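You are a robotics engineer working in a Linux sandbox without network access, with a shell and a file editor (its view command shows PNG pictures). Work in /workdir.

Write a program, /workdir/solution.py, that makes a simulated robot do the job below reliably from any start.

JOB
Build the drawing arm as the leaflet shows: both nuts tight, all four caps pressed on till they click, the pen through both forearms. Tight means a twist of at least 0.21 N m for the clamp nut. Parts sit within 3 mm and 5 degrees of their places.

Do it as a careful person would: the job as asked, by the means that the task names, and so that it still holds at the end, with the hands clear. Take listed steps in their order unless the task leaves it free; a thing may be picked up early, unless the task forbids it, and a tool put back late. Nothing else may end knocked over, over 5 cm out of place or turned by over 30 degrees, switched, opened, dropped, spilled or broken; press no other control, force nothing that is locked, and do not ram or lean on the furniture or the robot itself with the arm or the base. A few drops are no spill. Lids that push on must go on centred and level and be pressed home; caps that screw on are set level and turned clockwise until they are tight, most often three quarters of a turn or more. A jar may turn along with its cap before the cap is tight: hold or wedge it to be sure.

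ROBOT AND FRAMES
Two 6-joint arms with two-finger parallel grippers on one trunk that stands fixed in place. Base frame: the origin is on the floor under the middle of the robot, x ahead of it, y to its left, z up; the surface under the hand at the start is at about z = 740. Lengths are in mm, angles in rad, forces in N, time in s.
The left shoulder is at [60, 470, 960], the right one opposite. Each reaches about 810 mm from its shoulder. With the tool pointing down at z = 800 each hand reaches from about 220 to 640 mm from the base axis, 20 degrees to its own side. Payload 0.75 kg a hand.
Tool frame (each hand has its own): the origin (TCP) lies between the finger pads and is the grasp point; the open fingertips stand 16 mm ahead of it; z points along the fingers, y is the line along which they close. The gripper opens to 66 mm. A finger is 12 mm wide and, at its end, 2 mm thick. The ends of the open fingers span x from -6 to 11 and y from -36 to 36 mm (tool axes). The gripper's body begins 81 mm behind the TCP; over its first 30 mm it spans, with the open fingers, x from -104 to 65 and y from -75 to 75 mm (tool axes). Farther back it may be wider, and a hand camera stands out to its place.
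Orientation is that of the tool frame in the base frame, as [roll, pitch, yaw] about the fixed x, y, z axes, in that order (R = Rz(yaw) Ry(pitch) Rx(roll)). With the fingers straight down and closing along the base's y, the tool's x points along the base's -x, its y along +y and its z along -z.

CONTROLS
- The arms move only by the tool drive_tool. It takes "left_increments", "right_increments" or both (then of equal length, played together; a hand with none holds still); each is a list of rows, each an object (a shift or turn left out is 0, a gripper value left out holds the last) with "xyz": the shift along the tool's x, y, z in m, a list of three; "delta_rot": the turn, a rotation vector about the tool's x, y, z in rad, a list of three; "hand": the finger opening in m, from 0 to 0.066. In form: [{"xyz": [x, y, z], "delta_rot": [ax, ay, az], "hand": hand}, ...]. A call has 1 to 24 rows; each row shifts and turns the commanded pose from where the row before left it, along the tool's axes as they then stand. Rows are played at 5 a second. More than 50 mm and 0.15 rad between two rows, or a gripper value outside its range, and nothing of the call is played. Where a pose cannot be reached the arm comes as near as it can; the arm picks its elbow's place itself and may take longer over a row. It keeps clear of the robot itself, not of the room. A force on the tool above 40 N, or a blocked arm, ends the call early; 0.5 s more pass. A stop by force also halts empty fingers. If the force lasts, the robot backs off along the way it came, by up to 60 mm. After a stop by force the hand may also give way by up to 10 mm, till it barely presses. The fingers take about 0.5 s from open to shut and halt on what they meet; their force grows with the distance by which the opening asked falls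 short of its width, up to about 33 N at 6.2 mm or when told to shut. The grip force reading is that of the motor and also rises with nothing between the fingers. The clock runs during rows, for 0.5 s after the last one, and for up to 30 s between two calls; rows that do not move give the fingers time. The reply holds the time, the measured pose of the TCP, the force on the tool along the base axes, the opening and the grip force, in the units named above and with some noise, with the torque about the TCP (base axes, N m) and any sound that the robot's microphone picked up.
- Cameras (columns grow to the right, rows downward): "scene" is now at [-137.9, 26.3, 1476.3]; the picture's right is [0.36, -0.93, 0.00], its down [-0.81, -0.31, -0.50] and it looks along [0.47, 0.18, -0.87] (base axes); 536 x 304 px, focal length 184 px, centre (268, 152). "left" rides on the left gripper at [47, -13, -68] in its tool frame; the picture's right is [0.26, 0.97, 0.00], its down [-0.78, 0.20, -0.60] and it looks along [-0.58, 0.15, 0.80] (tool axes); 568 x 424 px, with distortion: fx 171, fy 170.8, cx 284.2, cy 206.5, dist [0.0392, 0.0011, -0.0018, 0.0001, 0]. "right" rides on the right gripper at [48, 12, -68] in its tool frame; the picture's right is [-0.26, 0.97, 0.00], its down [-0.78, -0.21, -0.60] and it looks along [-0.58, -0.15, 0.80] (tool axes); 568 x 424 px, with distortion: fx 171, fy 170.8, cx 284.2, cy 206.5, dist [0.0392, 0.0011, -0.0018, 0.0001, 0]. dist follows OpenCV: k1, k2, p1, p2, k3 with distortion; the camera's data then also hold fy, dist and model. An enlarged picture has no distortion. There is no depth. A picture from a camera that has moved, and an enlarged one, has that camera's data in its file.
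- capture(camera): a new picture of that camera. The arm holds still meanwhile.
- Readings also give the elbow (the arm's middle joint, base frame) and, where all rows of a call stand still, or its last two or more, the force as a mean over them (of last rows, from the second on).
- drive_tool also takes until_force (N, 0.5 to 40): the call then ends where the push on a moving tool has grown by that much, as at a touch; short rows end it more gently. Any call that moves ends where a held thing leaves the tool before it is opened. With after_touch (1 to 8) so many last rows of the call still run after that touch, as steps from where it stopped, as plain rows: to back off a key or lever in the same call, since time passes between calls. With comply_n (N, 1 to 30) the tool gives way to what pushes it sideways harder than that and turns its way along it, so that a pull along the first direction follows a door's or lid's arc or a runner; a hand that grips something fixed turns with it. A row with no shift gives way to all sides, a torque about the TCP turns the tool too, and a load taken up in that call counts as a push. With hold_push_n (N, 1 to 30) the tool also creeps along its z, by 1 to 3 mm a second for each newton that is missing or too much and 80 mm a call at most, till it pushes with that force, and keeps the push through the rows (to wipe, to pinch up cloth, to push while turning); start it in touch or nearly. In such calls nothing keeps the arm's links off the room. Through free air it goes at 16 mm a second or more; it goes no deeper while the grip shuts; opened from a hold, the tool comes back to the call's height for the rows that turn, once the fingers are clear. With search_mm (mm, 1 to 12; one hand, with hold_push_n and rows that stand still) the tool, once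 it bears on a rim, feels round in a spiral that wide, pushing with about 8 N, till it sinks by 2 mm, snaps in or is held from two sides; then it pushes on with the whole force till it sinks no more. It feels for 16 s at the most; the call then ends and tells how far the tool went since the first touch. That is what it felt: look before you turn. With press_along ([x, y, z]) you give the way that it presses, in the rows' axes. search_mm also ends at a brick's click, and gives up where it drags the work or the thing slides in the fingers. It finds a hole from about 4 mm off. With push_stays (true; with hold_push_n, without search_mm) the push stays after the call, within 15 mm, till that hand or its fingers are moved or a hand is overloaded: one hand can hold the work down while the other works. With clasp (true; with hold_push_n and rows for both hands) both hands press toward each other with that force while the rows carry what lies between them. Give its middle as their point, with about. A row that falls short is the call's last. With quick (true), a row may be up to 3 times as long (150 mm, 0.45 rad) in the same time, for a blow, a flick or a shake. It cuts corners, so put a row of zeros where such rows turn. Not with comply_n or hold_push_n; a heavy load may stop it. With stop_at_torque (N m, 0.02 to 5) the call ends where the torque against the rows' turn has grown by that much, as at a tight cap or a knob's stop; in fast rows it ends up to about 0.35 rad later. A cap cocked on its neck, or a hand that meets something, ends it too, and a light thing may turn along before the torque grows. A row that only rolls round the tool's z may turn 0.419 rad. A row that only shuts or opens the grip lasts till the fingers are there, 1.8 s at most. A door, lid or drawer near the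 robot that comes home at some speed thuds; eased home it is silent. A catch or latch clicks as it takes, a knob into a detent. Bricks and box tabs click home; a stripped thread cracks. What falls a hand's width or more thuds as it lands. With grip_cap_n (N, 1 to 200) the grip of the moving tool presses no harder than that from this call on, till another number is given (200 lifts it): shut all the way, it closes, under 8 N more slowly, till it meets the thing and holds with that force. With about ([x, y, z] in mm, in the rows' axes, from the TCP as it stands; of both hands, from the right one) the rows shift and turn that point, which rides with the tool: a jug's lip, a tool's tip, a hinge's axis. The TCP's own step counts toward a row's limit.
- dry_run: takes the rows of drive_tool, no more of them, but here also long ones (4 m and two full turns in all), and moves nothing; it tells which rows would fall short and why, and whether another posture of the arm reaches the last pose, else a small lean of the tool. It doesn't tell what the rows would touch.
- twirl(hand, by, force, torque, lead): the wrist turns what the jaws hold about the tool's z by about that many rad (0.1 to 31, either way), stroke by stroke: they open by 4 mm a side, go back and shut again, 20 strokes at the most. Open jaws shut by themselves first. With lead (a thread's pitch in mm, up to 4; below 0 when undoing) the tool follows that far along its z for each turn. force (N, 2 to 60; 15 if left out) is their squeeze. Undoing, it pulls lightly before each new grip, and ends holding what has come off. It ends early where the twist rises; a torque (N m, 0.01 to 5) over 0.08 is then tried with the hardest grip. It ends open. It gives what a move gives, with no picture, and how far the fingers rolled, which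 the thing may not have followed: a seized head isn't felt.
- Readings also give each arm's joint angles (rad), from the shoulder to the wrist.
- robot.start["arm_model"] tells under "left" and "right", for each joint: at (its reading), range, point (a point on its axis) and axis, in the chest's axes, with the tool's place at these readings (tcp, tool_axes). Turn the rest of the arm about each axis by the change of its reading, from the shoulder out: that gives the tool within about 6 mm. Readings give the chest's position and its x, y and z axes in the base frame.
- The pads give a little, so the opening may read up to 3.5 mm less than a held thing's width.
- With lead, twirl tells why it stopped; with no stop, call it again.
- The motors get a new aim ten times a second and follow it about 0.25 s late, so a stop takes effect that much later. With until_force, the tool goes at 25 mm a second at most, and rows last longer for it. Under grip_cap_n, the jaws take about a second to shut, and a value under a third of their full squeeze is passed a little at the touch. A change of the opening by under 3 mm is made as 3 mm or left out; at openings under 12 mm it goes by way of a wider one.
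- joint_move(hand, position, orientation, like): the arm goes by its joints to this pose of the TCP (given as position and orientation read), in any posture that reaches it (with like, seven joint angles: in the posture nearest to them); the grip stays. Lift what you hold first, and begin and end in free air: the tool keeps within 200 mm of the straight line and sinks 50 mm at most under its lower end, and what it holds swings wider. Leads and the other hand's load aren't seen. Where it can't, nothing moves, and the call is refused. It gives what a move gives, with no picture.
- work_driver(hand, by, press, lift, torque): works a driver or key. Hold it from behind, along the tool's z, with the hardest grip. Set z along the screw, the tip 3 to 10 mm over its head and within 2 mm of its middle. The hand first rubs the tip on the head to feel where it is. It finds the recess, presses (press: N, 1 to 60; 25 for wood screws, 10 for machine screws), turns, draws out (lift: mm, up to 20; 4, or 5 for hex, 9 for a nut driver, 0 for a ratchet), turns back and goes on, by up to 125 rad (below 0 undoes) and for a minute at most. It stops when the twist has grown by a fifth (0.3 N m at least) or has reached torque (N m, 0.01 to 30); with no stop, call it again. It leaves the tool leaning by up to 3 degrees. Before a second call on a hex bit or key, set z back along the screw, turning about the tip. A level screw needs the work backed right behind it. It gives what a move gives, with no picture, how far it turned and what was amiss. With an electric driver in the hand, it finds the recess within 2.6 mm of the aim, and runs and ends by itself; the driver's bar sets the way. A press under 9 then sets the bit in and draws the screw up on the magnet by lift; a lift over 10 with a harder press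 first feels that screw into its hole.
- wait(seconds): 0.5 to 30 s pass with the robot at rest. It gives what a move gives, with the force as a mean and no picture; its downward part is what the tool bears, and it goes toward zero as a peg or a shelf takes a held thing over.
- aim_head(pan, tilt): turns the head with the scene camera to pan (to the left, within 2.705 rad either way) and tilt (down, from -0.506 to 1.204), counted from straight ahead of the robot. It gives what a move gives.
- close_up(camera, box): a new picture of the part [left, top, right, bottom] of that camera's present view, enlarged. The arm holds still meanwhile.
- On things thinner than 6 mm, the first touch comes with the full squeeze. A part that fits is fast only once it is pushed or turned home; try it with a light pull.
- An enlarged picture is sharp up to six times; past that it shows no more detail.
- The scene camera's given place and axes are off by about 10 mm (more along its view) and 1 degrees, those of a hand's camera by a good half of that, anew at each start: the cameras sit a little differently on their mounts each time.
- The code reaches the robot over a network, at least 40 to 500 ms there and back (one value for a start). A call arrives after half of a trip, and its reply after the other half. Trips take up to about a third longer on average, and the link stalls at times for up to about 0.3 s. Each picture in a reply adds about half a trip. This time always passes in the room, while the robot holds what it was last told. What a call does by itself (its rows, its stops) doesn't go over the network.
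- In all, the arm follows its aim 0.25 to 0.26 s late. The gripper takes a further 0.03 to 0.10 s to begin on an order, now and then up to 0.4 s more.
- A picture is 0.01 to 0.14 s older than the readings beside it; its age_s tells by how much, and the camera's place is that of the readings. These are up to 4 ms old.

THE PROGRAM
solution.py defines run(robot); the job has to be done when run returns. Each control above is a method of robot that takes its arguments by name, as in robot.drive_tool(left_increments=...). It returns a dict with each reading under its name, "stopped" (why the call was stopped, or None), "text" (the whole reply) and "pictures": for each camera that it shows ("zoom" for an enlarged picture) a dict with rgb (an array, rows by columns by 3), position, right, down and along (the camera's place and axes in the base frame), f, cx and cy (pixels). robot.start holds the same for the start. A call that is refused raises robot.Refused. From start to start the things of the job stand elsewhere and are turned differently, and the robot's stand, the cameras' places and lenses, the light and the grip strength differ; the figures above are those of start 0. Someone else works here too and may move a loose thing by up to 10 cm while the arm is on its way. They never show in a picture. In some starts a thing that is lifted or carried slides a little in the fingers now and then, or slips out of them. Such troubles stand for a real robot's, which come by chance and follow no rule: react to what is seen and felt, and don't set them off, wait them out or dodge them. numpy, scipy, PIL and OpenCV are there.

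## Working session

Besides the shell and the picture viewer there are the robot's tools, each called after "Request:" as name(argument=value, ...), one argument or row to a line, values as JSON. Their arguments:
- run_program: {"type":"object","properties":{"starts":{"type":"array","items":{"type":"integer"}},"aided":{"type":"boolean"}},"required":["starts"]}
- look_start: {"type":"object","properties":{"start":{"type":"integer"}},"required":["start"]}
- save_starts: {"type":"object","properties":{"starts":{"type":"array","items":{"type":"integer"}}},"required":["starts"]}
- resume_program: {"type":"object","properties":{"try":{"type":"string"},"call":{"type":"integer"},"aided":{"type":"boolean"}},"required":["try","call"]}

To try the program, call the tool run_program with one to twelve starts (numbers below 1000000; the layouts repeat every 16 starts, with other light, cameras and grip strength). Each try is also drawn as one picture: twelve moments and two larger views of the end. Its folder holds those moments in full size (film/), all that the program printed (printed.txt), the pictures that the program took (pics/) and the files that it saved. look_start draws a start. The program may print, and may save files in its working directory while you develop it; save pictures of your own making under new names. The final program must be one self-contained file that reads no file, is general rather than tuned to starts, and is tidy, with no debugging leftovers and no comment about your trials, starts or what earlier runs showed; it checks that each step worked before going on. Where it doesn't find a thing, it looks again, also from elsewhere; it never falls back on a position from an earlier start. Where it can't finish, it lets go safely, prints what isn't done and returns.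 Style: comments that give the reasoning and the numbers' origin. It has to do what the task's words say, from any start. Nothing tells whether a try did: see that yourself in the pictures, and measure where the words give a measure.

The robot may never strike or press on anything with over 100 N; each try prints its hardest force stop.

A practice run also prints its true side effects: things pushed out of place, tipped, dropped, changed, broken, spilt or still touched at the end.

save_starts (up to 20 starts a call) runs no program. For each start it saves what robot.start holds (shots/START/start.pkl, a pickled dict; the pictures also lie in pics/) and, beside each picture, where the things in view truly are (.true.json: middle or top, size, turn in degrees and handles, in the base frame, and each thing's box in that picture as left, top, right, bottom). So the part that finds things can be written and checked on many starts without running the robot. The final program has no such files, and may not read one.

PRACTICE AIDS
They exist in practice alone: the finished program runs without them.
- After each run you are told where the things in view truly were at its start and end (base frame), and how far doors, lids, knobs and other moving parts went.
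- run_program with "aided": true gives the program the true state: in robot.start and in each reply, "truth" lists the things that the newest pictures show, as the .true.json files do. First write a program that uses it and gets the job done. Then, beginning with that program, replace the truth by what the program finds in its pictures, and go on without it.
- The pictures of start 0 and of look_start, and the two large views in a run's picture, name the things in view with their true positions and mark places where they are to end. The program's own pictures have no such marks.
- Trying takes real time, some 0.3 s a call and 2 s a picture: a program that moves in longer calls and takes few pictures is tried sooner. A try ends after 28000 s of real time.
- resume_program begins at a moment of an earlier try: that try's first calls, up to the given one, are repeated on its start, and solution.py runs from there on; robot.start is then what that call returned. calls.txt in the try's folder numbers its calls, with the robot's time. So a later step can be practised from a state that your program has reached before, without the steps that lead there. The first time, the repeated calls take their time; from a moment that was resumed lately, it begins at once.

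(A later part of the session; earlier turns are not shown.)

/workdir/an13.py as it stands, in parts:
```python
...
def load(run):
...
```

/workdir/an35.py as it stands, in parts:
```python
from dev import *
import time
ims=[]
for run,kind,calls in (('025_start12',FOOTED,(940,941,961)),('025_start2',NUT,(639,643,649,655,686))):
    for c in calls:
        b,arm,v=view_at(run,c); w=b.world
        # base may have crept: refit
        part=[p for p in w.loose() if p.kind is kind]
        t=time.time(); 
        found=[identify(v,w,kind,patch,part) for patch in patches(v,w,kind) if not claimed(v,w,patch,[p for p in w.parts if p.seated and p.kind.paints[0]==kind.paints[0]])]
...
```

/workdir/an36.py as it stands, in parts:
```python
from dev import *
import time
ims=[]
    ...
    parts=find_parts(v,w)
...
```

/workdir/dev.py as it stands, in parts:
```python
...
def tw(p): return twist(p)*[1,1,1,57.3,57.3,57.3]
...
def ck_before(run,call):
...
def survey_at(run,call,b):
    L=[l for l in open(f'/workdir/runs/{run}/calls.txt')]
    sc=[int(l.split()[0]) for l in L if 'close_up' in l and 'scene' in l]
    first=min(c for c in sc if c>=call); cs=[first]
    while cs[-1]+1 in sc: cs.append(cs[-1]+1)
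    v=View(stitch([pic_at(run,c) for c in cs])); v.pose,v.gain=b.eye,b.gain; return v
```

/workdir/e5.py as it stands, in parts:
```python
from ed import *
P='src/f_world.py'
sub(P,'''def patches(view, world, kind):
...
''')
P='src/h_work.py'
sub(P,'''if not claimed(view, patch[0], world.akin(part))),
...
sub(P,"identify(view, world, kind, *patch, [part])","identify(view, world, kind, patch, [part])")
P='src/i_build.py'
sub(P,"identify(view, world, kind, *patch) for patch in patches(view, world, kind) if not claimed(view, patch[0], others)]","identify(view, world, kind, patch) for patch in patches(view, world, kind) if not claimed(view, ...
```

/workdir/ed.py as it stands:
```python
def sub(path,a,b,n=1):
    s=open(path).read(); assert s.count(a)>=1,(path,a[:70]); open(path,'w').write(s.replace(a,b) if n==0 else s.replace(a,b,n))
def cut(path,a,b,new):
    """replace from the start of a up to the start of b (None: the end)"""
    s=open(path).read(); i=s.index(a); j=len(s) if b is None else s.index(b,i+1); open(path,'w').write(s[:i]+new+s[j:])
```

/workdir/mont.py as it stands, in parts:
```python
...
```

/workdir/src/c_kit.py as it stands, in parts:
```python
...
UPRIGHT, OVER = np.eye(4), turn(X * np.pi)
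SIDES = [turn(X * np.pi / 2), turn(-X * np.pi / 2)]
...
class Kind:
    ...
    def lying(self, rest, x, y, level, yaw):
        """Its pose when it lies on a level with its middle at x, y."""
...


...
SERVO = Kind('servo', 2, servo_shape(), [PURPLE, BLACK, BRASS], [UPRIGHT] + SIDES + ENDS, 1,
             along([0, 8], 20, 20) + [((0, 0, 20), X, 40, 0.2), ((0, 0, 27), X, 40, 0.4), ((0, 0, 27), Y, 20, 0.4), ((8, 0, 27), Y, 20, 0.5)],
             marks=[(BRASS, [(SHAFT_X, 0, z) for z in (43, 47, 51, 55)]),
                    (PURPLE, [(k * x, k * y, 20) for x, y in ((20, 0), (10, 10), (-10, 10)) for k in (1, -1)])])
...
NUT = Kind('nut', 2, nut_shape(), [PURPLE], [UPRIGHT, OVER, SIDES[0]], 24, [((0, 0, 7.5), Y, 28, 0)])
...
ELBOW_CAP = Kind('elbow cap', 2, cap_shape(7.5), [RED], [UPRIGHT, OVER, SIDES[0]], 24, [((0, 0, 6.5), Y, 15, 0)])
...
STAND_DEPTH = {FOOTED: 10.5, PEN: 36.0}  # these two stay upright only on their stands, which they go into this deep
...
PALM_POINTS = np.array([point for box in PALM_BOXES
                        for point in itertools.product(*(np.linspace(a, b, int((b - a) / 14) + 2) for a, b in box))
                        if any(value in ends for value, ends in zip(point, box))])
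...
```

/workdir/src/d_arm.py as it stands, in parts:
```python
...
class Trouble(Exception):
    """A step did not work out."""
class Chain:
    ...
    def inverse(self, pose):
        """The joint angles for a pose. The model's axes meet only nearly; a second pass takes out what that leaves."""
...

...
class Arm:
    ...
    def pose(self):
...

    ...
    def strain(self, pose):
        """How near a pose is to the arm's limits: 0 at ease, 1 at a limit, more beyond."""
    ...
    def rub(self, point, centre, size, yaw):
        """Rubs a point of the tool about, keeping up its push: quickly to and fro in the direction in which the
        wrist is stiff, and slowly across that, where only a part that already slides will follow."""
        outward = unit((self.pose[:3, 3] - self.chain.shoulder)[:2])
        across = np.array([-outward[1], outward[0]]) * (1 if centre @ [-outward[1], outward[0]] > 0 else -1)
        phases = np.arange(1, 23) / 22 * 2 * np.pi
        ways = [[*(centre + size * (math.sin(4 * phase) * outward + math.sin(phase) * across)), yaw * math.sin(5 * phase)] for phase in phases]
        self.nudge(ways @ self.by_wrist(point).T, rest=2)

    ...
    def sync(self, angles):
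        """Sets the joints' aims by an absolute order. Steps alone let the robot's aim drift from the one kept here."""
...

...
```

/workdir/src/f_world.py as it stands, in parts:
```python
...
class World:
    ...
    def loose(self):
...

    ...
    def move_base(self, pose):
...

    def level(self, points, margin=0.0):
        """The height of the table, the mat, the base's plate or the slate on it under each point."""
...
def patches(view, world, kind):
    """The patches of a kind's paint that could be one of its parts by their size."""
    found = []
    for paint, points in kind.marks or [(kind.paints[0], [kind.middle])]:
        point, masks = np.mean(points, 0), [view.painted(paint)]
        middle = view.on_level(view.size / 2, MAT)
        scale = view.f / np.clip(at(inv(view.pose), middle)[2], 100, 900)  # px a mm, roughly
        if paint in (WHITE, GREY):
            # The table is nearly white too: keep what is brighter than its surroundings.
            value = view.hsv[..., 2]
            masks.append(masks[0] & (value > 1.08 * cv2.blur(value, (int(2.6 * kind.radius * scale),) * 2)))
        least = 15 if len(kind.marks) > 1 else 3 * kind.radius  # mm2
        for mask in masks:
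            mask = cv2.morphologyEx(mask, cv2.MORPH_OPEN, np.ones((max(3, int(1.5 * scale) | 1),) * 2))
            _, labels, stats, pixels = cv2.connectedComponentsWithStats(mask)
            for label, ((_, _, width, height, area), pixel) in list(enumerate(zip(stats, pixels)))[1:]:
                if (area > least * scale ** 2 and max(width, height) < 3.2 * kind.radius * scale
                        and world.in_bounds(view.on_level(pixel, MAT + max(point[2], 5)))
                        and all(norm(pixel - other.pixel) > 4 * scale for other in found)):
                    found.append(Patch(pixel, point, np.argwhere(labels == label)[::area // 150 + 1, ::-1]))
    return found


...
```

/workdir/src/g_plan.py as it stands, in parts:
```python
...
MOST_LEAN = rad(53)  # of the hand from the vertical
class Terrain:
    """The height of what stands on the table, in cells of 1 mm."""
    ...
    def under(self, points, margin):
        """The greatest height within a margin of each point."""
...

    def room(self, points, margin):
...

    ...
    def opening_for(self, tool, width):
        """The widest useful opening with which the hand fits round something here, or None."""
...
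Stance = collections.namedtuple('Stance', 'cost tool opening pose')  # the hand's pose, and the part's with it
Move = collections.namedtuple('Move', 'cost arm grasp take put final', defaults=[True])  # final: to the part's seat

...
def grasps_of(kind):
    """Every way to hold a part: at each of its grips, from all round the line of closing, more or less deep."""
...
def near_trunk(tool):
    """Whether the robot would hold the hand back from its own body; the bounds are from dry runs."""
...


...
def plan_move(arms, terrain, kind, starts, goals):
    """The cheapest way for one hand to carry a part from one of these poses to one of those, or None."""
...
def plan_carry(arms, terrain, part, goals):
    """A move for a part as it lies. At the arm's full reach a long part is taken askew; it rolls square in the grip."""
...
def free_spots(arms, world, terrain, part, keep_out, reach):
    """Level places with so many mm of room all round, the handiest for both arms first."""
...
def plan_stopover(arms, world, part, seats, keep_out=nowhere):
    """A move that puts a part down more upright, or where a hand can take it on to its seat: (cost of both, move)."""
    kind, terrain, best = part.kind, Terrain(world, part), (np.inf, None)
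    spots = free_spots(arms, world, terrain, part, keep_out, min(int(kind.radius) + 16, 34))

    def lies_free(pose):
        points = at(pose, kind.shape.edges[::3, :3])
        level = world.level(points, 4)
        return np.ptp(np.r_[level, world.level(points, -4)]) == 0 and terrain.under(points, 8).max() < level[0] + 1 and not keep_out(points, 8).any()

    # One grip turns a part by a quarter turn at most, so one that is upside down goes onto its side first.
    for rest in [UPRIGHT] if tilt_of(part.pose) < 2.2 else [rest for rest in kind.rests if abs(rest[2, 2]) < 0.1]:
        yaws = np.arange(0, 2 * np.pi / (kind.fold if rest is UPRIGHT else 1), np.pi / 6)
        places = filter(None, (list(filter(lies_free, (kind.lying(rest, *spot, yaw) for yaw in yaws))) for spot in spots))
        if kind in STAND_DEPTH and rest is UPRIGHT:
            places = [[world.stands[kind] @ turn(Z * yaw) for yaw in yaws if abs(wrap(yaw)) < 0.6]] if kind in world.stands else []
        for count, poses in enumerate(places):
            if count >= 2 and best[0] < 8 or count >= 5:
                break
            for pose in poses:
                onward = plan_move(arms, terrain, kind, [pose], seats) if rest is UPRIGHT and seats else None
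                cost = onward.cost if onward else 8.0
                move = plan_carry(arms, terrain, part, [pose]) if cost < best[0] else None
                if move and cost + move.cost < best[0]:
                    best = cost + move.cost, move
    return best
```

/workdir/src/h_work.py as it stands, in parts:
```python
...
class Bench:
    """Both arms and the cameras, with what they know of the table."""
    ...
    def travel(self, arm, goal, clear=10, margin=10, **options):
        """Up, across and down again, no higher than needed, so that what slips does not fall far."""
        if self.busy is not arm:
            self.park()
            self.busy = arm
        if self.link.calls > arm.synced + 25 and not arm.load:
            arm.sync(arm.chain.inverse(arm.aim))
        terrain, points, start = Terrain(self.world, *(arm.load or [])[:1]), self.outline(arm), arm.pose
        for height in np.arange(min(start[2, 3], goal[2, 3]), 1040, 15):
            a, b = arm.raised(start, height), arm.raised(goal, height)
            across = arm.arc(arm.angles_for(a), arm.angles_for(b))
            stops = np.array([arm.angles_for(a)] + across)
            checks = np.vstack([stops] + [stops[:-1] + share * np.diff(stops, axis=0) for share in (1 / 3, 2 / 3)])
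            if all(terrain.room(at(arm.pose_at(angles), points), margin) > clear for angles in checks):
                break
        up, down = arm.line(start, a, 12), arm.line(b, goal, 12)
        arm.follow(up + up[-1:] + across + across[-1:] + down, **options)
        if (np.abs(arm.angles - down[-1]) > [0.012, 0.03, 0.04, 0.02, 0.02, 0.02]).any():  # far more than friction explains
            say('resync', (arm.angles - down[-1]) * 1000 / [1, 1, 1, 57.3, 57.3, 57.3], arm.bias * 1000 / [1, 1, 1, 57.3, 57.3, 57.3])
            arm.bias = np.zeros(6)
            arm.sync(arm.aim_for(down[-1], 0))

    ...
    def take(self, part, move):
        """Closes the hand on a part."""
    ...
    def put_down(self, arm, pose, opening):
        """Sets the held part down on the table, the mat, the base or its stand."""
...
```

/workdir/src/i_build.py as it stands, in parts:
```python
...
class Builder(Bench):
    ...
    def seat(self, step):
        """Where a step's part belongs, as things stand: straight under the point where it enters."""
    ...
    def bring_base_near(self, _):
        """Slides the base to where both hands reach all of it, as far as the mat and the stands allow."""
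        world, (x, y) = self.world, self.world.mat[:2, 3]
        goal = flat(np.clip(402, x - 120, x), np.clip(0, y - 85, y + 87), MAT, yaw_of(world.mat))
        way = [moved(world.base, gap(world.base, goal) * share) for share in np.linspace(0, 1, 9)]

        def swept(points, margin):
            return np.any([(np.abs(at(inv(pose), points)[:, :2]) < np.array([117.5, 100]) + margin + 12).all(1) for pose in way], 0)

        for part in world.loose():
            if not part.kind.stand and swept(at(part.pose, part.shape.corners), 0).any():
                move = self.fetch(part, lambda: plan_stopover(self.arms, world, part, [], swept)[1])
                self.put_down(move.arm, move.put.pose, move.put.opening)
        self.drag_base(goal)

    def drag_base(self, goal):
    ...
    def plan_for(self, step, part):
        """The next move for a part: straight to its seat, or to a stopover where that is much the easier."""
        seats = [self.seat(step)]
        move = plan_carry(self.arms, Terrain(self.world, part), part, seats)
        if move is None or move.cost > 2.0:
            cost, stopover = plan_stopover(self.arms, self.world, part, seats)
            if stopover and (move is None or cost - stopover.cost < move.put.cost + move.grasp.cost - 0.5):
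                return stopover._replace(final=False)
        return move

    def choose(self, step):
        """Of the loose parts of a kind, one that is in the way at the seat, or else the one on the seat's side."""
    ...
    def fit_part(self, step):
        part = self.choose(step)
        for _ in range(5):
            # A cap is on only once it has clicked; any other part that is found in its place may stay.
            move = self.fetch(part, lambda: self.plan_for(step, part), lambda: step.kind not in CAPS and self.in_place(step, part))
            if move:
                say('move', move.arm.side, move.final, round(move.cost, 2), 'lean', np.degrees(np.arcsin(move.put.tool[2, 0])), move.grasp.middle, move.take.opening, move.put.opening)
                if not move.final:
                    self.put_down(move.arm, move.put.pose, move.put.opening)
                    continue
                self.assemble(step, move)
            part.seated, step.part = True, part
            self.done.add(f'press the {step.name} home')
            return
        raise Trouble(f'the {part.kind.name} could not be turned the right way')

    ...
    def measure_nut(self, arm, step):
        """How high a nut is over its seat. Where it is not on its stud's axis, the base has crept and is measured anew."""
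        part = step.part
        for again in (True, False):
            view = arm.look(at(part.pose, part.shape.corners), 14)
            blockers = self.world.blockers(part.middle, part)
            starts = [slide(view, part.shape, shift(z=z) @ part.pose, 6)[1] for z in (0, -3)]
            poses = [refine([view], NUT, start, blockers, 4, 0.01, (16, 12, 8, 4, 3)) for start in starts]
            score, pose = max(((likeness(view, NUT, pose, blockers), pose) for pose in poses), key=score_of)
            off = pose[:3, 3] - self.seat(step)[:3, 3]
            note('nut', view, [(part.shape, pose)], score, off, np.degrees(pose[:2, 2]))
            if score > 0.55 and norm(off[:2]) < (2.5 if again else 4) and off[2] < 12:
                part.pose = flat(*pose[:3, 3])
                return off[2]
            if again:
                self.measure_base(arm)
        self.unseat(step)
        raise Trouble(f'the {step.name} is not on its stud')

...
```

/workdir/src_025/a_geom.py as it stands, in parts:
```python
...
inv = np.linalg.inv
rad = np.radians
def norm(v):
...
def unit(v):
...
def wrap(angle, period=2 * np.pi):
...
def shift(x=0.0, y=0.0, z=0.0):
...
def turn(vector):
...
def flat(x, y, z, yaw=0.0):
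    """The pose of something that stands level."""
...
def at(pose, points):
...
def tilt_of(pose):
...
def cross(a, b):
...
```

```bash
cd /workdir && python3 - <<'EOF'
from ed import *
sub('dev.py',"sc=[int(l.split()[0]) for l in L if 'close_up' in l and 'scene' in l]","""calls=[int(l.split()[0]) for l in L if 'close_up' in l or 'capture' in l]
    files=sorted((f for f in os.listdir(f'/workdir/runs/{run}/pics') if f.endswith('.json') and not f.startswith('000')),key=lambda f:int(f.split('_')[0]))
    sc=[c for c,f in zip(calls,files) if json.load(open(f'/workdir/runs/{run}/pics/'+f))['position'][2]>1350]""")
P='src/f_world.py'
sub(P,"""        scale = view.f / np.clip(at(inv(view.pose), middle)[2], 100, 900)  # px a mm, roughly
""","""        depth = np.clip(at(inv(view.pose), middle)[2], 100, 900)
        scale, highest = view.f / depth, view.f / max(depth - 80, 60)  # px a mm on the mat, and on top of what is built
""")
sub(P,"max(width, height) < 3.2 * kind.radius * scale","max(width, height) < 3 * kind.radius * highest")
EOF
python3 an35.py; python3 an36.py
```

```text
025_start12 940 [(0.64, array([456., 151., 751.]), 34)] 16.0
025_start12 941 [(0.62, array([458., 159., 742.]), 150)] 12.4
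025_start12 961 [(0.71, array([456., 151., 755.]), 31)] 13.1
025_start2 639 [(0.84, array([478.,  51., 808.]), 37)] 2.3
025_start2 643 [(0.51, array([487.,  53., 822.]), 99)] 4.6
025_start2 649 [(np.float64(0.46), array([463.,  68., 822.]), 89)] 4.5
025_start2 655 [(0.81, array([478.,  52., 810.]), 39)] 5.4
025_start2 686 [(0.61, array([478.,  51., 810.]), 38)] 3.6
025_start12 base moved [-4.55  3.21  0.13  0.33  0.12  1.15] 6 6 15 [('footed forearm', 0.87, array([459., 151., 752.]), 32)]
025_start2 base moved [-0.65  0.36 -0.42  0.15 -0.05  0.09] 12 12 40 [('nut', np.float64(0.8), array([510.,  53., 775.]), 33)]
025_start0 base moved [-0.84 -0.82 -0.29 -0.05  0.08 -0.04] 15 15 2 []
025_start12 base moved [ 0.45  0.5  -0.57 -0.02  0.23 -0.02] 15 15 3 [('slate', 0.92, array([316.,  98., 758.]), 0)]
025_start11 base moved [ 17.12 -86.61   0.     0.     0.    32.43] 11 11 32 [('plain forearm', 0.97, array([ 510., -156.,  758.]), 0), ('ring', 0.89, array([ 451., -196.,  750.]), 0)]
```

View /tmp/m2.png

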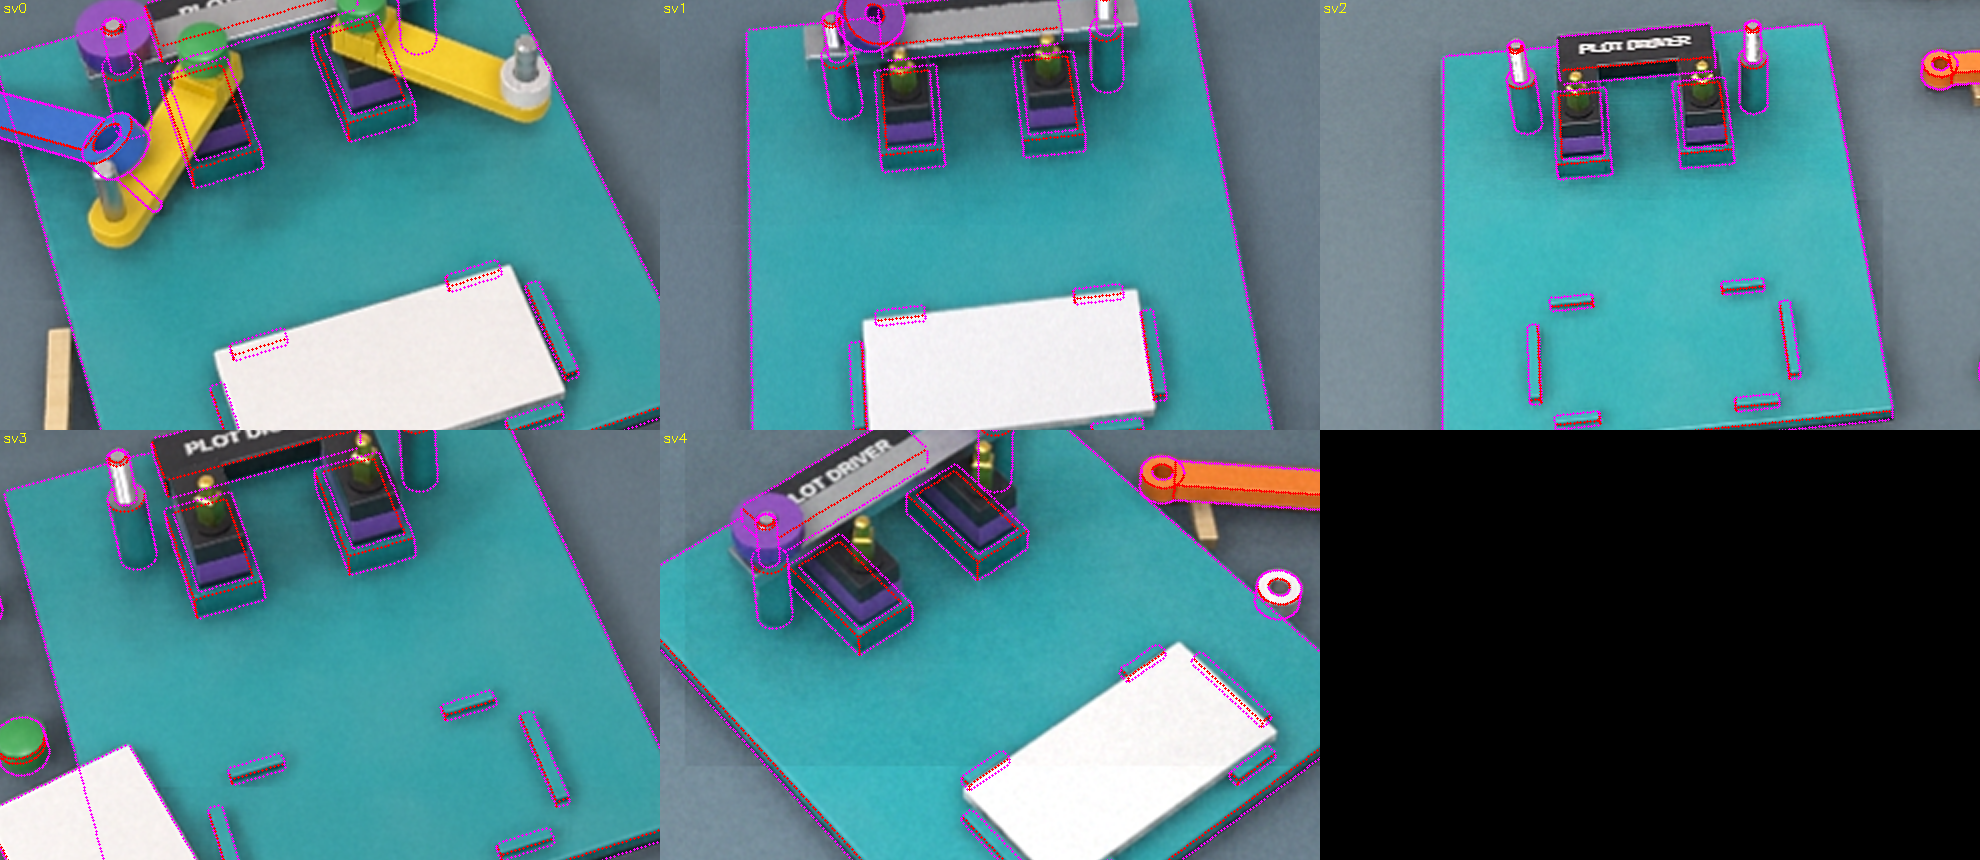

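View /tmp/m.png

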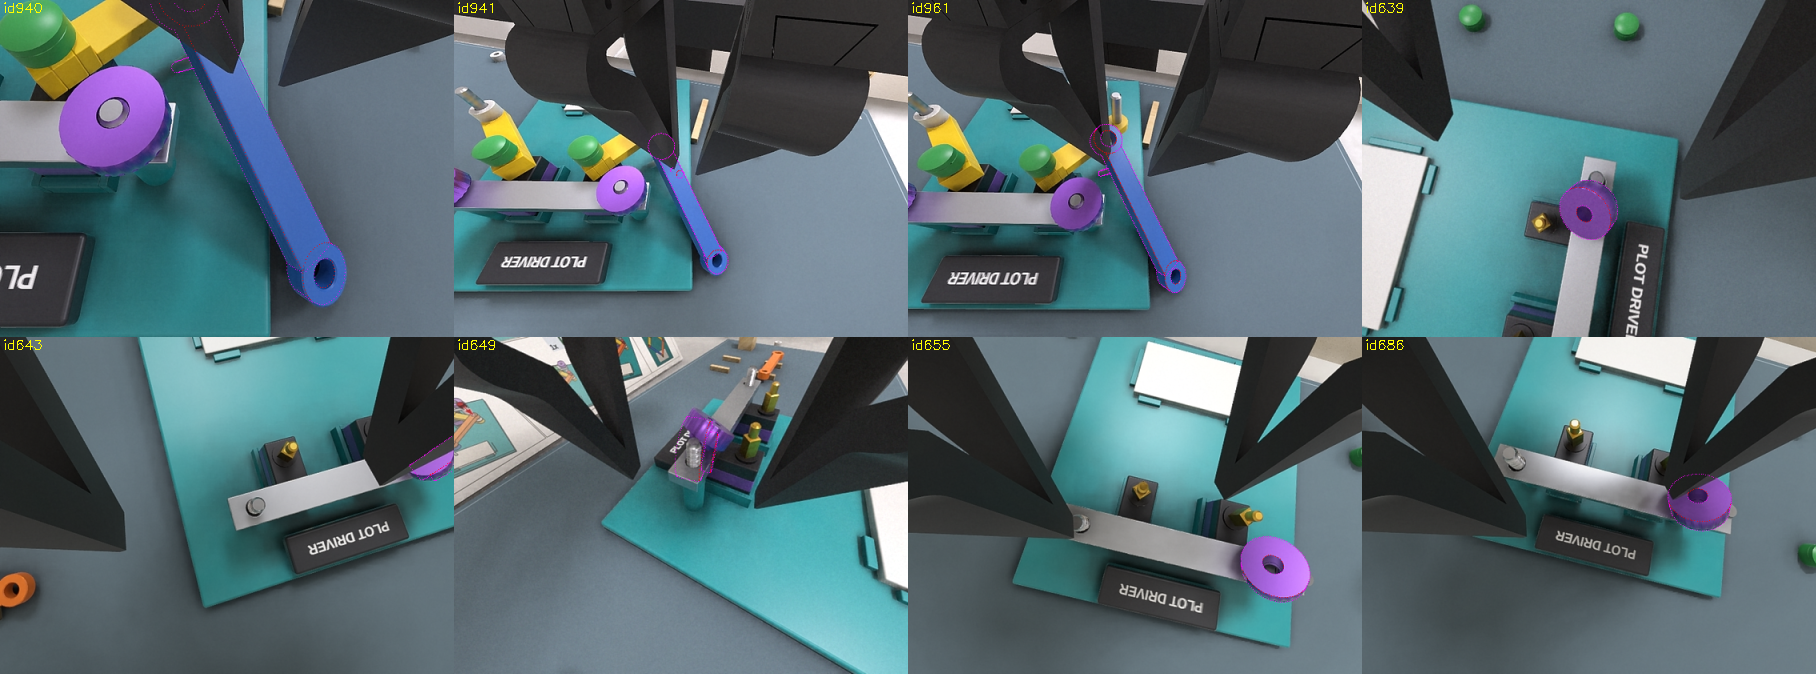

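```bash
cd /workdir && cat > an37.py <<'EOF'
from dev import *
import time
b=ck_before('025_start4',290); w=b.world
for p in w.parts:
    if p.kind is SERVO: print(p.seated,np.round(p.pose,2))
part=[p for p in w.loose() if p.kind is SERVO][0]
print(tw(w.base)); T=Terrain(w,part)
import collections
why=collections.Counter(); ok=[]
for g in grasps_of(SERVO):
    tool=part.pose@g.tool; lean=math.acos(min(-tool[2,2],1))
    if lean>MOST_LEAN or abs(tool[2,1])>0.3: continue
    up=-g.tool[2,2]
    for arm in b.arms:
        r='strain' if arm.strain(tool)>=1 else 'trunk' if near_trunk(tool) else 'terrain' if not T.opening_for(tool,g.width) else 'ok'
        why[arm.side,r,up>math.cos(MOST_LEAN)]+=1
        if up>math.cos(MOST_LEAN) and arm.side=='right' and g.cost<0.01: print(r,round(np.degrees(lean)),np.round(tool[:3,3]),np.round(tool[:3,2],2),np.round(tool[:3,0],2),round(arm.strain(tool),2),np.round(at(tool,PALM_POINTS).min(0)))
print(why)
EOF
python3 an37.py
```

```text
False [[  -0.19    0.     -0.98  310.85]
 [   0.98   -0.     -0.19 -221.88]
 [  -0.     -1.     -0.    750.26]
 [   0.      0.      0.      1.  ]]
True [[  1.     0.04   0.   458.36]
 [ -0.04   1.     0.01  23.39]
 [ -0.    -0.01   1.   760.73]
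 [  0.     0.     0.     1.  ]]
[405.1   -4.71 750.     0.     0.    -1.88]
Counter({('left', 'strain', np.False_): 216, ('right', 'ok', np.False_): 120, ('right', 'strain', np.False_): 60, ('left', 'strain', np.True_): 36, ('right', 'strain', np.True_): 36, ('right', 'trunk', np.False_): 18, ('right', 'terrain', np.False_): 18})
```

```bash
cd /workdir && cat > e6.py <<'EOF'
from ed import *
P='src/g_plan.py'
cut(P,'    # One grip turns a part by a quarter turn',None,'''    def places(rest):
        """For each spot, the poses in which the part may lie there in this way."""
        yaws = np.arange(0, 2 * np.pi / (kind.fold if rest is UPRIGHT else 1), np.pi / 6)
        if kind in STAND_DEPTH and rest is UPRIGHT:
            return [[world.stands[kind] @ turn(Z * yaw) for yaw in yaws if abs(wrap(yaw)) < 0.6]] if kind in world.stands else []
        return list(filter(None, (list(filter(lies_free, (kind.lying(rest, *spot, yaw) for yaw in yaws))) for spot in spots)))

    def onward(pose):
        """The cost of the rest of the way: to the seat, or at least to an upright stopover."""
        move = seats and plan_move(arms, terrain, kind, [pose], seats)
        if move or tilt_of(pose) < 0.1:
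            return move.cost if move else 8.0
        move = plan_move(arms, terrain, kind, [pose], sum(upright[:1], [])[::3])
        return move.cost + 3 if move else np.inf

    # One grip turns a part by a quarter turn at most, and only where the hand has room to lean both ways.
    # So a part that is upside down, or lies awkwardly, goes onto its side at a handier place first.
    upright = places(UPRIGHT)
    for rest in [UPRIGHT] + [rest for rest in kind.rests if abs(rest[2, 2]) < 0.1]:
        for count, poses in enumerate(upright if rest is UPRIGHT else places(rest)):
            if count >= 2 and best[0] < 8 or count >= 5:
                break
            for pose in poses:
                move = plan_carry(arms, terrain, part, [pose])
                if move and move.cost < best[0]:
                    best = min(best, (move.cost + onward(pose), move), key=score_of)
        if best[1]:
            break
    return best
''')
EOF
python3 e6.py; cat > an37.py <<'EOF'
from dev import *
import time
def chain(b,step,part):
    for k in range(5):
        t=time.time(); m=b.plan_for(step,part)
        if not m: print('  none',round(time.time()-t)); return
        print('  ',m.arm.side,m.final,round(m.cost,2),np.round(m.put.pose[:3,3]),np.round(m.put.pose[:3,2],1),'leans',[round(np.degrees(np.arccos(-s.tool[2,2]))) for s in (m.take,m.put)],round(time.time()-t),'s')
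        if m.final: return
        part.pose=m.put.pose
b=ck_before('025_start4',290); w=b.world
part=[p for p in w.loose() if p.kind is SERVO][0]
chain(b,b.steps[1],part)
b=ck_before('025_start7',1060); w=b.world
for step in b.steps:
    if step.kind is ELBOW_CAP:
        part=[p for p in w.loose() if p.kind is ELBOW_CAP][0]
        for rest,x,y,lev,yaw in ((OVER,300,-200,740,0),(SIDES[0],290,200,740,1.5),(SIDES[0],290,-200,740,4.7),(OVER,560,200,750,0)):
            part.pose=ELBOW_CAP.lying(rest,x,y,float(w.level(np.array([x,y,0.]))),yaw); print(step.name,np.round(part.pose[:3,3]),np.round(part.pose[:3,2],1)); chain(b,step,part)
        break
EOF
python3 an37.py
```

```text
   right False 1.52 [400.  30. 770.] [-0. -1.  0.] leans [5, 5] 10 s
   right False 1.96 [325.   0. 760.] [0. 0. 1.] leans [40, 50] 5 s
   right True 0.45 [457. -37. 760.] [0. 0. 1.] leans [15, 15] 0 s
left elbow cap [ 300. -200.  753.] [ 0. -0. -1.]
  none 19
left elbow cap [284. 200. 748.] [ 1.  -0.1  0. ]
   left True 2.12 [375.  87. 826.] [-0.  0.  1.] leans [40, 51] 14 s
left elbow cap [ 296. -200.  748.] [-1.  0.  0.]
   right False 0.06 [307. -99. 748.] [ 0.5 -0.9  0. ] leans [0, 0] 13 s
   right True 2.75 [375.  87. 826.] [-0.  0.  1.] leans [45, 43] 19 s
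left elbow cap [560. 200. 763.] [ 0. -0. -1.]
   left False 2.79 [505.   6. 758.] [ 0. -1.  0.] leans [40, 50] 5 s
   right True 2.88 [375.  87. 826.] [-0.  0.  1.] leans [45, 43] 2 s
```

```bash
cd /workdir && cat > an38.py <<'EOF'
from dev import *
b=ck_before('025_start7',1060); w=b.world
part=[p for p in w.loose() if p.kind is ELBOW_CAP][0]
part.pose=ELBOW_CAP.lying(OVER,300,-200,740,0); T=Terrain(w,part)
print([(p.kind.name,np.round(p.middle)) for p in w.loose()], T.under(np.array([[300.,-200,0]]),25), tw(w.mat))
why=collections.Counter()
for g in grasps_of(ELBOW_CAP):
  for a in ELBOW_CAP.alike:
    tool=part.pose@a@g.tool; lean=math.acos(min(-tool[2,2],1))
    if lean>MOST_LEAN or lean<rad(37): continue
    for arm in b.arms[1:]:
        why['strain' if arm.strain(tool)>=1 else 'trunk' if near_trunk(tool) else 'terrain' if not T.opening_for(tool,g.width) else 'ok']+=1
print(why)
EOF
python3 an38.py
```

```text
[('plain forearm', array([ 544., -261.,  763.])), ('elbow cap', array([ 300., -200.,  746.])), ('elbow cap', array([ 472., -501.,  746.])), ('pen', array([ 620., -378.,  802.])), ('ring', array([ 514., -163.,  755.]))] [740.] [523.6   -6.4  750.     0.     0.    -0.57]
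Counter({'terrain': 314, 'strain': 306, 'trunk': 180, 'ok': 64})
```

```bash
cd /workdir && python3 - <<'EOF'
from ed import *
P='src/g_plan.py'
sub(P,"        if move or tilt_of(pose) < 0.1:\n","        if move or abs(pose[2, 2]) > 0.9:\n")
sub(P,"    for rest in [UPRIGHT] + [rest for rest in kind.rests if abs(rest[2, 2]) < 0.1]:","    for rest in sorted(kind.rests, key=tilt_of):")
sub(P,"kind.fold if rest is UPRIGHT else 1), np.pi / 6)","kind.fold if abs(rest[2, 2]) > 0.99 else 1), np.pi / 6)")
sub(P,"goes onto its side at a handier place first.","goes onto its side, or to a handier place, first.")
EOF
python3 an37.py 2>&1 | sed -n 4,8p; python3 mock.py runs/025_start4/$(ls runs/025_start4 | grep ck_ | sort -t_ -k2 -n | head -1) | cut -c1-200; grep TROUBLE /tmp/mock/log.txt
```

```text
left elbow cap [ 300. -200.  753.] [ 0. -0. -1.]
   right False 0.01 [ 310. -105.  753.] [ 0. -0. -1.] leans [5, 5] 27 s
   right False 0.01 [ 310. -105.  753.] [ 0. -0. -1.] leans [0, 0] 33 s
   right False 0.01 [ 310. -105.  753.] [ 0. -0. -1.] leans [0, 0] 32 s
   right False 0.01 [ 310. -105.  753.] [ 0. -0. -1.] leans [0, 0] 30 s
next [] 761 113
120 
 left servo | 132 move left True 0.33 lean 20.00 [0.0 0.0 20.0] 36 36 | 146 
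 right servo | 158 move right False 0.45 lean 0.00 [0.0 0.0 20.0] 56 56 | 174 move right False 1.68 lean 50.00 [0.0 0.0 20.0] 56 56 | 192 move right True 0.50 lean -15.00 [0.0 0.0 20.0] 36 36 | 205 
 slate | 216 move left True 0.05 lean 5.00 [0.0 0.0 5.5] 66 66 | 227 
 clamp bar | 239 move right True 1.53 lean -25.00 [0.0 0.0 5.5] 34 34 | 254 
 left nut | 265 move left True 1.20 lean -5.00 [0.0 0.0 7.5] 44 44 | 335 
 right nut | 346 move right True 1.02 lean -5.00 [0.0 0.0 7.5] 44 44 | 441 
 left upper arm | 449 move left True 1.16 lean -15.00 [18.0 0.0 5.5] 34 34 | 465 
 right upper arm | 474 move left False 0.58 lean 15.00 [0.0 0.0 7.0] 34 34 | 493 move right True 1.98 lean -5.00 [0.0 0.0 10.5] 34 25 | 509 
 left shaft cap | 520 move left True 0.33 lean 15.00 [0.0 0.0 6.5] 34 34 | 534 
 right shaft cap | 542 move left True 0.59 lean 25.00 [0.0 0.0 6.5] 34 34 | 558 
 right ring | 570 move right True 0.38 lean 20.25 [0.0 0.0 5.5] 34 34 | 589 
 footed forearm | 602 move left True 1.31 lean 15.01 [0.0 0.0 6.0] 34 34 | 619 
 left ring | 631 move right True 1.24 lean 25.00 [0.0 0.0 5.5] 34 34 | 646 
 plain forearm | 658 move right True 0.42 lean -0.01 [22.0 0.0 6.0] 30 30 | 674 
 left elbow cap | 683 move right True 1.15 lean 29.75 [0.0 0.0 6.5] 31 31 | 698 
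 right elbow cap | 707 move right True 0.50 lean -0.50 [0.0 0.0 6.5] 31 31 | 721 
 pen | 730 move right True 0.06 lean 10.00 [0.0 0.0 88.0] 27 27 | 
```

```bash
cd /workdir && cat > an38.py <<'EOF'
from dev import *
b=ck_before('025_start7',1060); w=b.world
part=[p for p in w.loose() if p.kind is ELBOW_CAP][0]
def why(arm,T,tool,g): return 'lean' if math.acos(min(-tool[2,2],1))>MOST_LEAN or abs(tool[2,1])>.3 else 'strain' if arm.strain(tool)>=1 else 'trunk' if near_trunk(tool) else 'palm' if T.room(at(tool,PALM_POINTS),7)<=4 else 'fingers' if not T.opening_for(tool,g.width) else 'ok'
part.pose=ELBOW_CAP.lying(OVER,310,-105,740,0); T=Terrain(w,part); arm=b.arms[1]
spots=free_spots(b.arms,w,T,part,nowhere,26); print(np.array(spots).tolist())
for g in grasps_of(ELBOW_CAP):
    c=collections.Counter(why(arm,T,part.pose@a@g.tool,g) for a in ELBOW_CAP.alike)
    lean=np.degrees(np.arccos(g.tool[2,2]))
    if 36<lean<54 and g.tool[1,1]>0:
        puts=[dict(collections.Counter(why(arm,T,ELBOW_CAP.lying(SIDES[0],*s,yaw)@a@g.tool,g) for a in ELBOW_CAP.alike for yaw in np.arange(12)*np.pi/6)) for s in spots[:4]]
        print(round(lean),round(g.cost,2),'cam up' if g.tool[2,0]<0 else 'cam down',dict(c),[{k:v for k,v in p.items() if k in('ok','palm','fingers')} for p in puts])
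EOF
python3 an38.py | cut -c1-260
```

```text
[[340.0, 0.0, 760.0], [370.0, -135.0, 750.0], [505.0, 0.0, 750.0], [475.0, -60.0, 750.0], [460.0, -120.0, 750.0], [415.0, -165.0, 750.0], [370.0, -195.0, 750.0], [535.0, -45.0, 750.0], [400.0, 135.0, 750.0], [565.0, 0.0, 750.0], [535.0, 45.0, 750.0], [475.0, 1
50 0.0 cam down {'palm': 5, 'strain': 14, 'trunk': 5} [{'palm': 7}, {'palm': 7, 'fingers': 5, 'ok': 3}, {'palm': 6, 'ok': 1}, {'palm': 8, 'fingers': 3, 'ok': 1}]
50 0.19 cam down {'palm': 5, 'strain': 14, 'trunk': 5} [{'palm': 7}, {'palm': 7, 'fingers': 5, 'ok': 3}, {'palm': 5, 'ok': 1, 'fingers': 1}, {'palm': 7, 'fingers': 3, 'ok': 2}]
50 0.38 cam down {'palm': 5, 'strain': 14, 'trunk': 5} [{'palm': 6, 'fingers': 1}, {'palm': 7, 'fingers': 5, 'ok': 3}, {'palm': 5, 'ok': 1, 'fingers': 1}, {'palm': 7, 'fingers': 3, 'ok': 2}]
45 0.0 cam down {'palm': 7, 'strain': 11, 'trunk': 6} [{'palm': 6}, {'palm': 12}, {'palm': 6}, {'palm': 9}]
45 0.19 cam down {'palm': 3, 'fingers': 2, 'ok': 1, 'strain': 12, 'trunk': 6} [{'palm': 6}, {'palm': 12}, {'palm': 6}, {'palm': 9}]
45 0.38 cam down {'palm': 3, 'ok': 3, 'strain': 12, 'trunk': 6} [{'palm': 6}, {'palm': 12}, {'palm': 6}, {'palm': 9}]
40 0.0 cam down {'palm': 6, 'fingers': 3, 'strain': 9, 'trunk': 6} [{'palm': 5}, {'palm': 9}, {'palm': 5}, {'palm': 6}]
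40 0.19 cam down {'palm': 6, 'ok': 3, 'strain': 9, 'trunk': 6} [{'palm': 5}, {'palm': 9}, {'palm': 5}, {'palm': 6}]
40 0.38 cam down {'palm': 6, 'ok': 3, 'strain': 9, 'trunk': 6} [{'palm': 5}, {'palm': 9}, {'palm': 5}, {'palm': 6}]
40 0.0 cam up {'trunk': 6, 'palm': 8, 'strain': 10} [{'palm': 5}, {'palm': 10, 'ok': 2}, {'palm': 5, 'ok': 1}, {'palm': 5, 'ok': 1}]
40 0.19 cam up {'trunk': 6, 'palm': 8, 'strain': 10} [{'palm': 5}, {'palm': 10, 'ok': 2}, {'palm': 5, 'ok': 1}, {'palm': 6}]
40 0.38 cam up {'trunk': 6, 'palm': 8, 'strain': 10} [{'palm': 5}, {'palm': 10, 'ok': 2}, {'palm': 5, 'ok': 1}, {'palm': 6}]
45 0.0 cam up {'trunk': 6, 'strain': 12, 'palm': 6} [{'palm': 6}, {'palm': 5, 'fingers': 6, 'ok': 3}, {'palm': 5, 'ok': 1}, {'palm': 5, 'fingers': 4, 'ok': 2}]
45 0.19 cam up {'trunk': 6, 'strain': 12, 'palm': 6} [{'palm': 6}, {'palm': 5, 'fingers': 6, 'ok': 3}, {'palm': 5, 'ok': 1}, {'palm': 6, 'fingers': 3, 'ok': 2}]
45 0.38 cam up {'trunk': 6, 'strain': 12, 'palm': 6} [{'palm': 6}, {'palm': 5, 'fingers': 6, 'ok': 3}, {'palm': 5, 'ok': 1}, {'palm': 7, 'fingers': 2, 'ok': 2}]
50 0.0 cam up {'trunk': 5, 'strain': 15, 'palm': 4} [{'palm': 7}, {'palm': 9, 'fingers': 6, 'ok': 4}, {'palm': 5, 'ok': 1, 'fingers': 1}, {'palm': 6, 'fingers': 4, 'ok': 2}]
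50 0.19 cam up {'trunk': 5, 'strain': 15, 'palm': 4} [{'palm': 7}, {'palm': 9, 'fingers': 6, 'ok': 4}, {'palm': 5, 'ok': 1, 'fingers': 1}, {'palm': 6, 'fingers': 4, 'ok': 2}]
50 0.38 cam up {'trunk': 5, 'strain': 15, 'palm': 4} [{'palm': 7}, {'palm': 9, 'fingers': 6, 'ok': 4}, {'palm': 5, 'ok': 1, 'fingers': 1}, {'palm': 6, 'fingers': 4, 'ok': 2}]
```

```bash
cd /workdir && cat > e7.py <<'EOF'
from ed import *
P='src/g_plan.py'
sub(P,"'cost arm grasp take put final', defaults=[True])  # final: to the part's seat","'cost arm grasp take put stopover', defaults=[None])  # stopover: how it then lies")
cut(P,'    def places(rest):',None,'''    def places(rest):
        """For each spot, the poses in which the part may lie there in this way, and those to let it go in.

        A small part that is being turned over is let go 0.2 rad short of it and falls the rest, which spares the hand some lean.
        """
        axis = cross(part.pose[2, :3], rest[2, :3])
        short = rest @ turn(0.2 * unit(axis)) if norm(axis) > 0.8 and not kind.stand else rest
        yaws = np.arange(0, 2 * np.pi / (kind.fold if abs(short[2, 2]) > 0.99 else 1), np.pi / 6)
        if kind in STAND_DEPTH and rest is UPRIGHT:
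            return [[(world.stands[kind] @ turn(Z * yaw),) * 2 for yaw in yaws if abs(wrap(yaw)) < 0.6]] if kind in world.stands else []
        pairs = [[(kind.lying(rest, *spot, yaw), kind.lying(short, *spot, yaw)) for yaw in yaws] for spot in spots
                 if rest is not OVER or norm(spot - part.middle) > 40]
        return list(filter(None, ([pair for pair in choices if lies_free(pair[0])] for choices in pairs)))

    def onward(pose):
        """The cost of the rest of the way: to the seat, or at least to an upright stopover."""
        move = seats and plan_move(arms, terrain, kind, [pose], seats)
        if move or abs(pose[2, 2]) > 0.9:
            return move.cost if move else 8.0
        move = plan_move(arms, terrain, kind, [pose], [pose for pose, _ in sum(upright[:2], [])][::3])
        return move.cost + 3 if move else 12.0

    # One grip turns a part by a quarter turn at most, and only where the hand has room to lean both ways.
    # So a part that is upside down, or lies awkwardly, goes onto its side, or to a handier place, first.
    upright = places(UPRIGHT)
    for rest in sorted(kind.rests, key=tilt_of):
        for count, pairs in enumerate(upright if rest is UPRIGHT else places(rest)):
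            if count >= 2 and best[0] < 8 or count >= 5:
                break
            for pose, goal in pairs:
                move = plan_carry(arms, terrain, part, [goal])
                if move and move.cost < best[0]:
                    best = min(best, (move.cost + onward(pose), move._replace(stopover=pose)), key=score_of)
        if best[1]:
            break
    return best
''')
P='src/i_build.py'
sub(P,"                return stopover._replace(final=False)","                return stopover")
sub(P,"move.arm.side, move.final,","move.arm.side, move.stopover is None,")
sub(P,'''                if not move.final:
                    self.put_down(move.arm, move.put.pose, move.put.opening)
''','''                if move.stopover is not None:
                    self.put_down(move.arm, move.put.pose, move.put.opening)
                    part.pose = move.stopover
''')
sub(P,'''                self.put_down(move.arm, move.put.pose, move.put.opening)
        self.drag_base''','''                self.put_down(move.arm, move.put.pose, move.put.opening)
                part.pose = move.stopover
        self.drag_base''')
sub('an37.py','m.final,','m.stopover is None,'); sub('an37.py','if m.final','if m.stopover is None'); sub('an37.py','part.pose=m.put.pose','part.pose=m.stopover')
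EOF
python3 e7.py; python3 an37.py
```

```text
   right False 0.25 [310. -26. 770.] [0.5 0.9 0. ] leans [5, 5] 8 s
   left False 0.91 [319.   0. 762.] [ 0.2 -0.   1. ] leans [42, 24] 4 s
   right True 0.76 [457. -37. 760.] [0. 0. 1.] leans [10, 10] 0 s
left elbow cap [ 300. -200.  753.] [ 0. -0. -1.]
   right False 2.04 [505.  -6. 759.] [ 0.   1.  -0.2] leans [35, 44] 16 s
   left True 2.75 [375.  87. 826.] [-0.  0.  1.] leans [40, 51] 7 s
left elbow cap [284. 200. 748.] [ 1.  -0.1  0. ]
   left False 1.23 [371. 151. 751.] [-0.1 -0.2  1. ] leans [35, 44] 10 s
   left True 0.5 [375.  87. 826.] [-0.  0.  1.] leans [0, 2] 1 s
left elbow cap [ 296. -200.  748.] [-1.  0.  0.]
   right False 0.06 [307. -99. 748.] [ 0.5 -0.9  0. ] leans [0, 0] 15 s
   right True 2.75 [375.  87. 826.] [-0.  0.  1.] leans [45, 43] 9 s
left elbow cap [560. 200. 763.] [ 0. -0. -1.]
   left False 2.0 [505.   6. 759.] [ 0.  -1.  -0.2] leans [35, 44] 4 s
   right True 2.88 [375.  87. 826.] [-0.  0.  1.] leans [45, 43] 8 s
```

```bash
cd /workdir && grep -h " seat-base \| base " runs/025*/log.txt | grep -v TROUBLE | grep -v TASK | awk '$3 ~ /^[0-9.]+$/ {print int($3*20)/20}' | sort -n | uniq -c | tr '\n' ';'; echo; cat > e8.py <<'EOF'
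from ed import *
P='src/d_arm.py'
sub(P,"np.array([-outward[1], outward[0]]) * (1 if centre @ [-outward[1], outward[0]] > 0 else -1)","np.array([-outward[1], outward[0]])")
P='src/h_work.py'
sub(P,'''            arm.sync(arm.chain.inverse(arm.aim))
''','''            with contextlib.suppress(Trouble):
                arm.sync(arm.chain.inverse(arm.aim))
''')
sub('src/a_geom.py','import collections\n','import collections\nimport contextlib\n')
P='src/i_build.py'
sub(P,'''        """How high a nut is over its seat. Where it is not on its stud's axis, the base has crept and is measured anew."""''',
'''        """How high a nut is over its seat. Its place also tells how the base has crept; after more than a little, that is looked at."""''')
sub(P,'''                part.pose = flat(*pose[:3, 3])
                return off[2]''','''                self.world.move_base(shift(*off[:2]) @ self.world.base)
                part.pose = flat(*pose[:3, 3])
                return off[2]''')
EOF
python3 e8.py; cat > /tmp/ov.py <<'EOF'
import random
random.seed(1)
_fd=Bench.feel_down
def fd(self,arm,tool,point,free=np.inf):
    if random.random()<0.3: return 5.0
    return _fd(self,arm,tool,point,free)
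Bench.feel_down=fd
_pr=Builder.press
def pr(self,arm,snaps):
    if arm.load[0].kind is ELBOW_CAP: self.link.sounds.append('pop')
    return _pr(self,arm,snaps)
Builder.press=pr
_ml=Bench.measure_load
def ml(self,arm,views):
    if random.random()<0.12: raise Trouble('mock')
    return _ml(self,arm,views)
Bench.measure_load=ml
EOF
python3 mock.py runs/025_start11/$(ls runs/025_start11 | grep ck_ | sort -t_ -k2 -n | head -1) "$(cat /tmp/ov.py)" | cut -c1-200; grep "TROUBLE\|let go\|press the\|loose cap" /tmp/mock/log.txt; nproc
```

```text
      4 0.1;      3 0.15;      2 0.2;      1 0.25;      1 0.3;      1 0.35;      2 0.75;     20 0.8;     67 0.85;     61 0.9;     12 0.95;
237 TROUBLE fit the left nut: no way was found to take the nut
262 TROUBLE fit the left nut: no way was found to take the nut
287 TROUBLE fit the left nut: no way was found to take the nut
312 TROUBLE fit the left nut: no way was found to take the nut
336 TROUBLE fit the left nut: no way was found to take the nut
next ['fit the left nut'] 339 444
125 
 left servo | 137 move right True 1.55 lean 30.00 [0.0 0.0 20.0] 56 56 | 150 
 right servo | 158 move right True 0.33 lean 20.00 [0.0 0.0 20.0] 36 36 | 172 
 slate | 184 move left True 0.06 lean 5.00 [0.0 0.0 5.5] 66 66 | 198 
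 clamp bar | 210 move right True 1.47 lean -25.00 [0.0 0.0 5.5] 34 34 | 225 
 left nut | 252 
 left nut | 277 
 left nut | 302 
 left nut | 327 
 left nut | 
237 TROUBLE fit the left nut: no way was found to take the nut
262 TROUBLE fit the left nut: no way was found to take the nut
287 TROUBLE fit the left nut: no way was found to take the nut
312 TROUBLE fit the left nut: no way was found to take the nut
336 TROUBLE fit the left nut: no way was found to take the nut
2
```

```bash
cd /workdir && grep -n "inspect nut\| move " runs/025_start11/log.txt | head -8; sed -n '/fit the left nut/,+8p' /tmp/mock/log.txt | head -12; cat > an39.py <<'EOF'
from dev import *
b=ck_before('025_start11',255); w=b.world
step=b.steps[4]; part=b.choose(step); print(np.round(part.pose,2))
for p in w.loose():
  if p.kind is NUT:
    T=Terrain(w,p)
    for arm in b.arms:
        best=min(((arm.strain(p.pose@a@g.tool),round(np.degrees(np.arccos(-g.tool[2,2]))),round(g.cost,2)) for g in grasps_of(NUT) for a in NUT.alike if -g.tool[2,2]>0.6),key=score_of)
        print(np.round(p.middle),arm.side,best)
m=b.plan_for(step,part); print(m and (m.cost,m.stopover,m.arm.side,m.arm.strain(m.take.tool)))
EOF
python3 an39.py
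```

```text
29:135 move right True 1.33 lean 30.00 [0.0 0.0 20.0] 56 56
59:178 move right True 0.33 lean 20.00 [0.0 0.0 20.0] 36 36
75:206 move left True 0.13 lean 0.00 [0.0 0.0 5.5] 66 66
93:235 move right True 1.41 lean -25.00 [0.0 0.0 5.5] 34 34
106:254 inspect nut 0.90 [-11.0 -4.5 10.1 0.1 -0.2 -5.2]
109:261 move left True 1.49 lean -10.00 [0.0 0.0 7.5] 44 44
176:367 inspect nut 0.97 [0.0 0.8 -0.1 0.5 0.2 -1.7]
179:375 move right True 1.53 lean 10.00 [0.0 0.0 7.5] 44 44
225 TASK fit the left nut
231 inspect nut 0.90 [0.0 0.0 0.0 0.0 0.0 0.0]
233 inspect nut 0.90 [0.0 0.0 0.0 0.0 0.0 0.0]
235 inspect nut 0.90 [0.0 0.0 0.0 0.0 0.0 0.0]
237 inspect nut 0.90 [0.0 0.0 0.0 0.0 0.0 0.0]
237 TROUBLE fit the left nut: no way was found to take the nut
252 survey [402.0 -0.0] -40.06
252 TASK fit the left nut
255 inspect nut 0.90 [0.0 0.0 0.0 0.0 0.0 0.0]
262 TROUBLE fit the left nut: no way was found to take the nut
277 survey [402.0 -0.0] -80.17
277 TASK fit the left nut
[[  1.    -0.05   0.   646.05]
 [  0.05   1.     0.   323.78]
 [ -0.    -0.     1.   739.92]
 [  0.     0.     0.     1.  ]]
[ 464. -412.  747.] left (4.763762528397632, 50, np.float64(5.62))
[ 464. -412.  747.] right (0.0, 0, np.float64(0.0))
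[646. 324. 747.] left (np.float64(0.37498885801208637), 25, np.float64(3.0))
[646. 324. 747.] right (5.0373830250039155, 50, np.float64(5.62))
None
```

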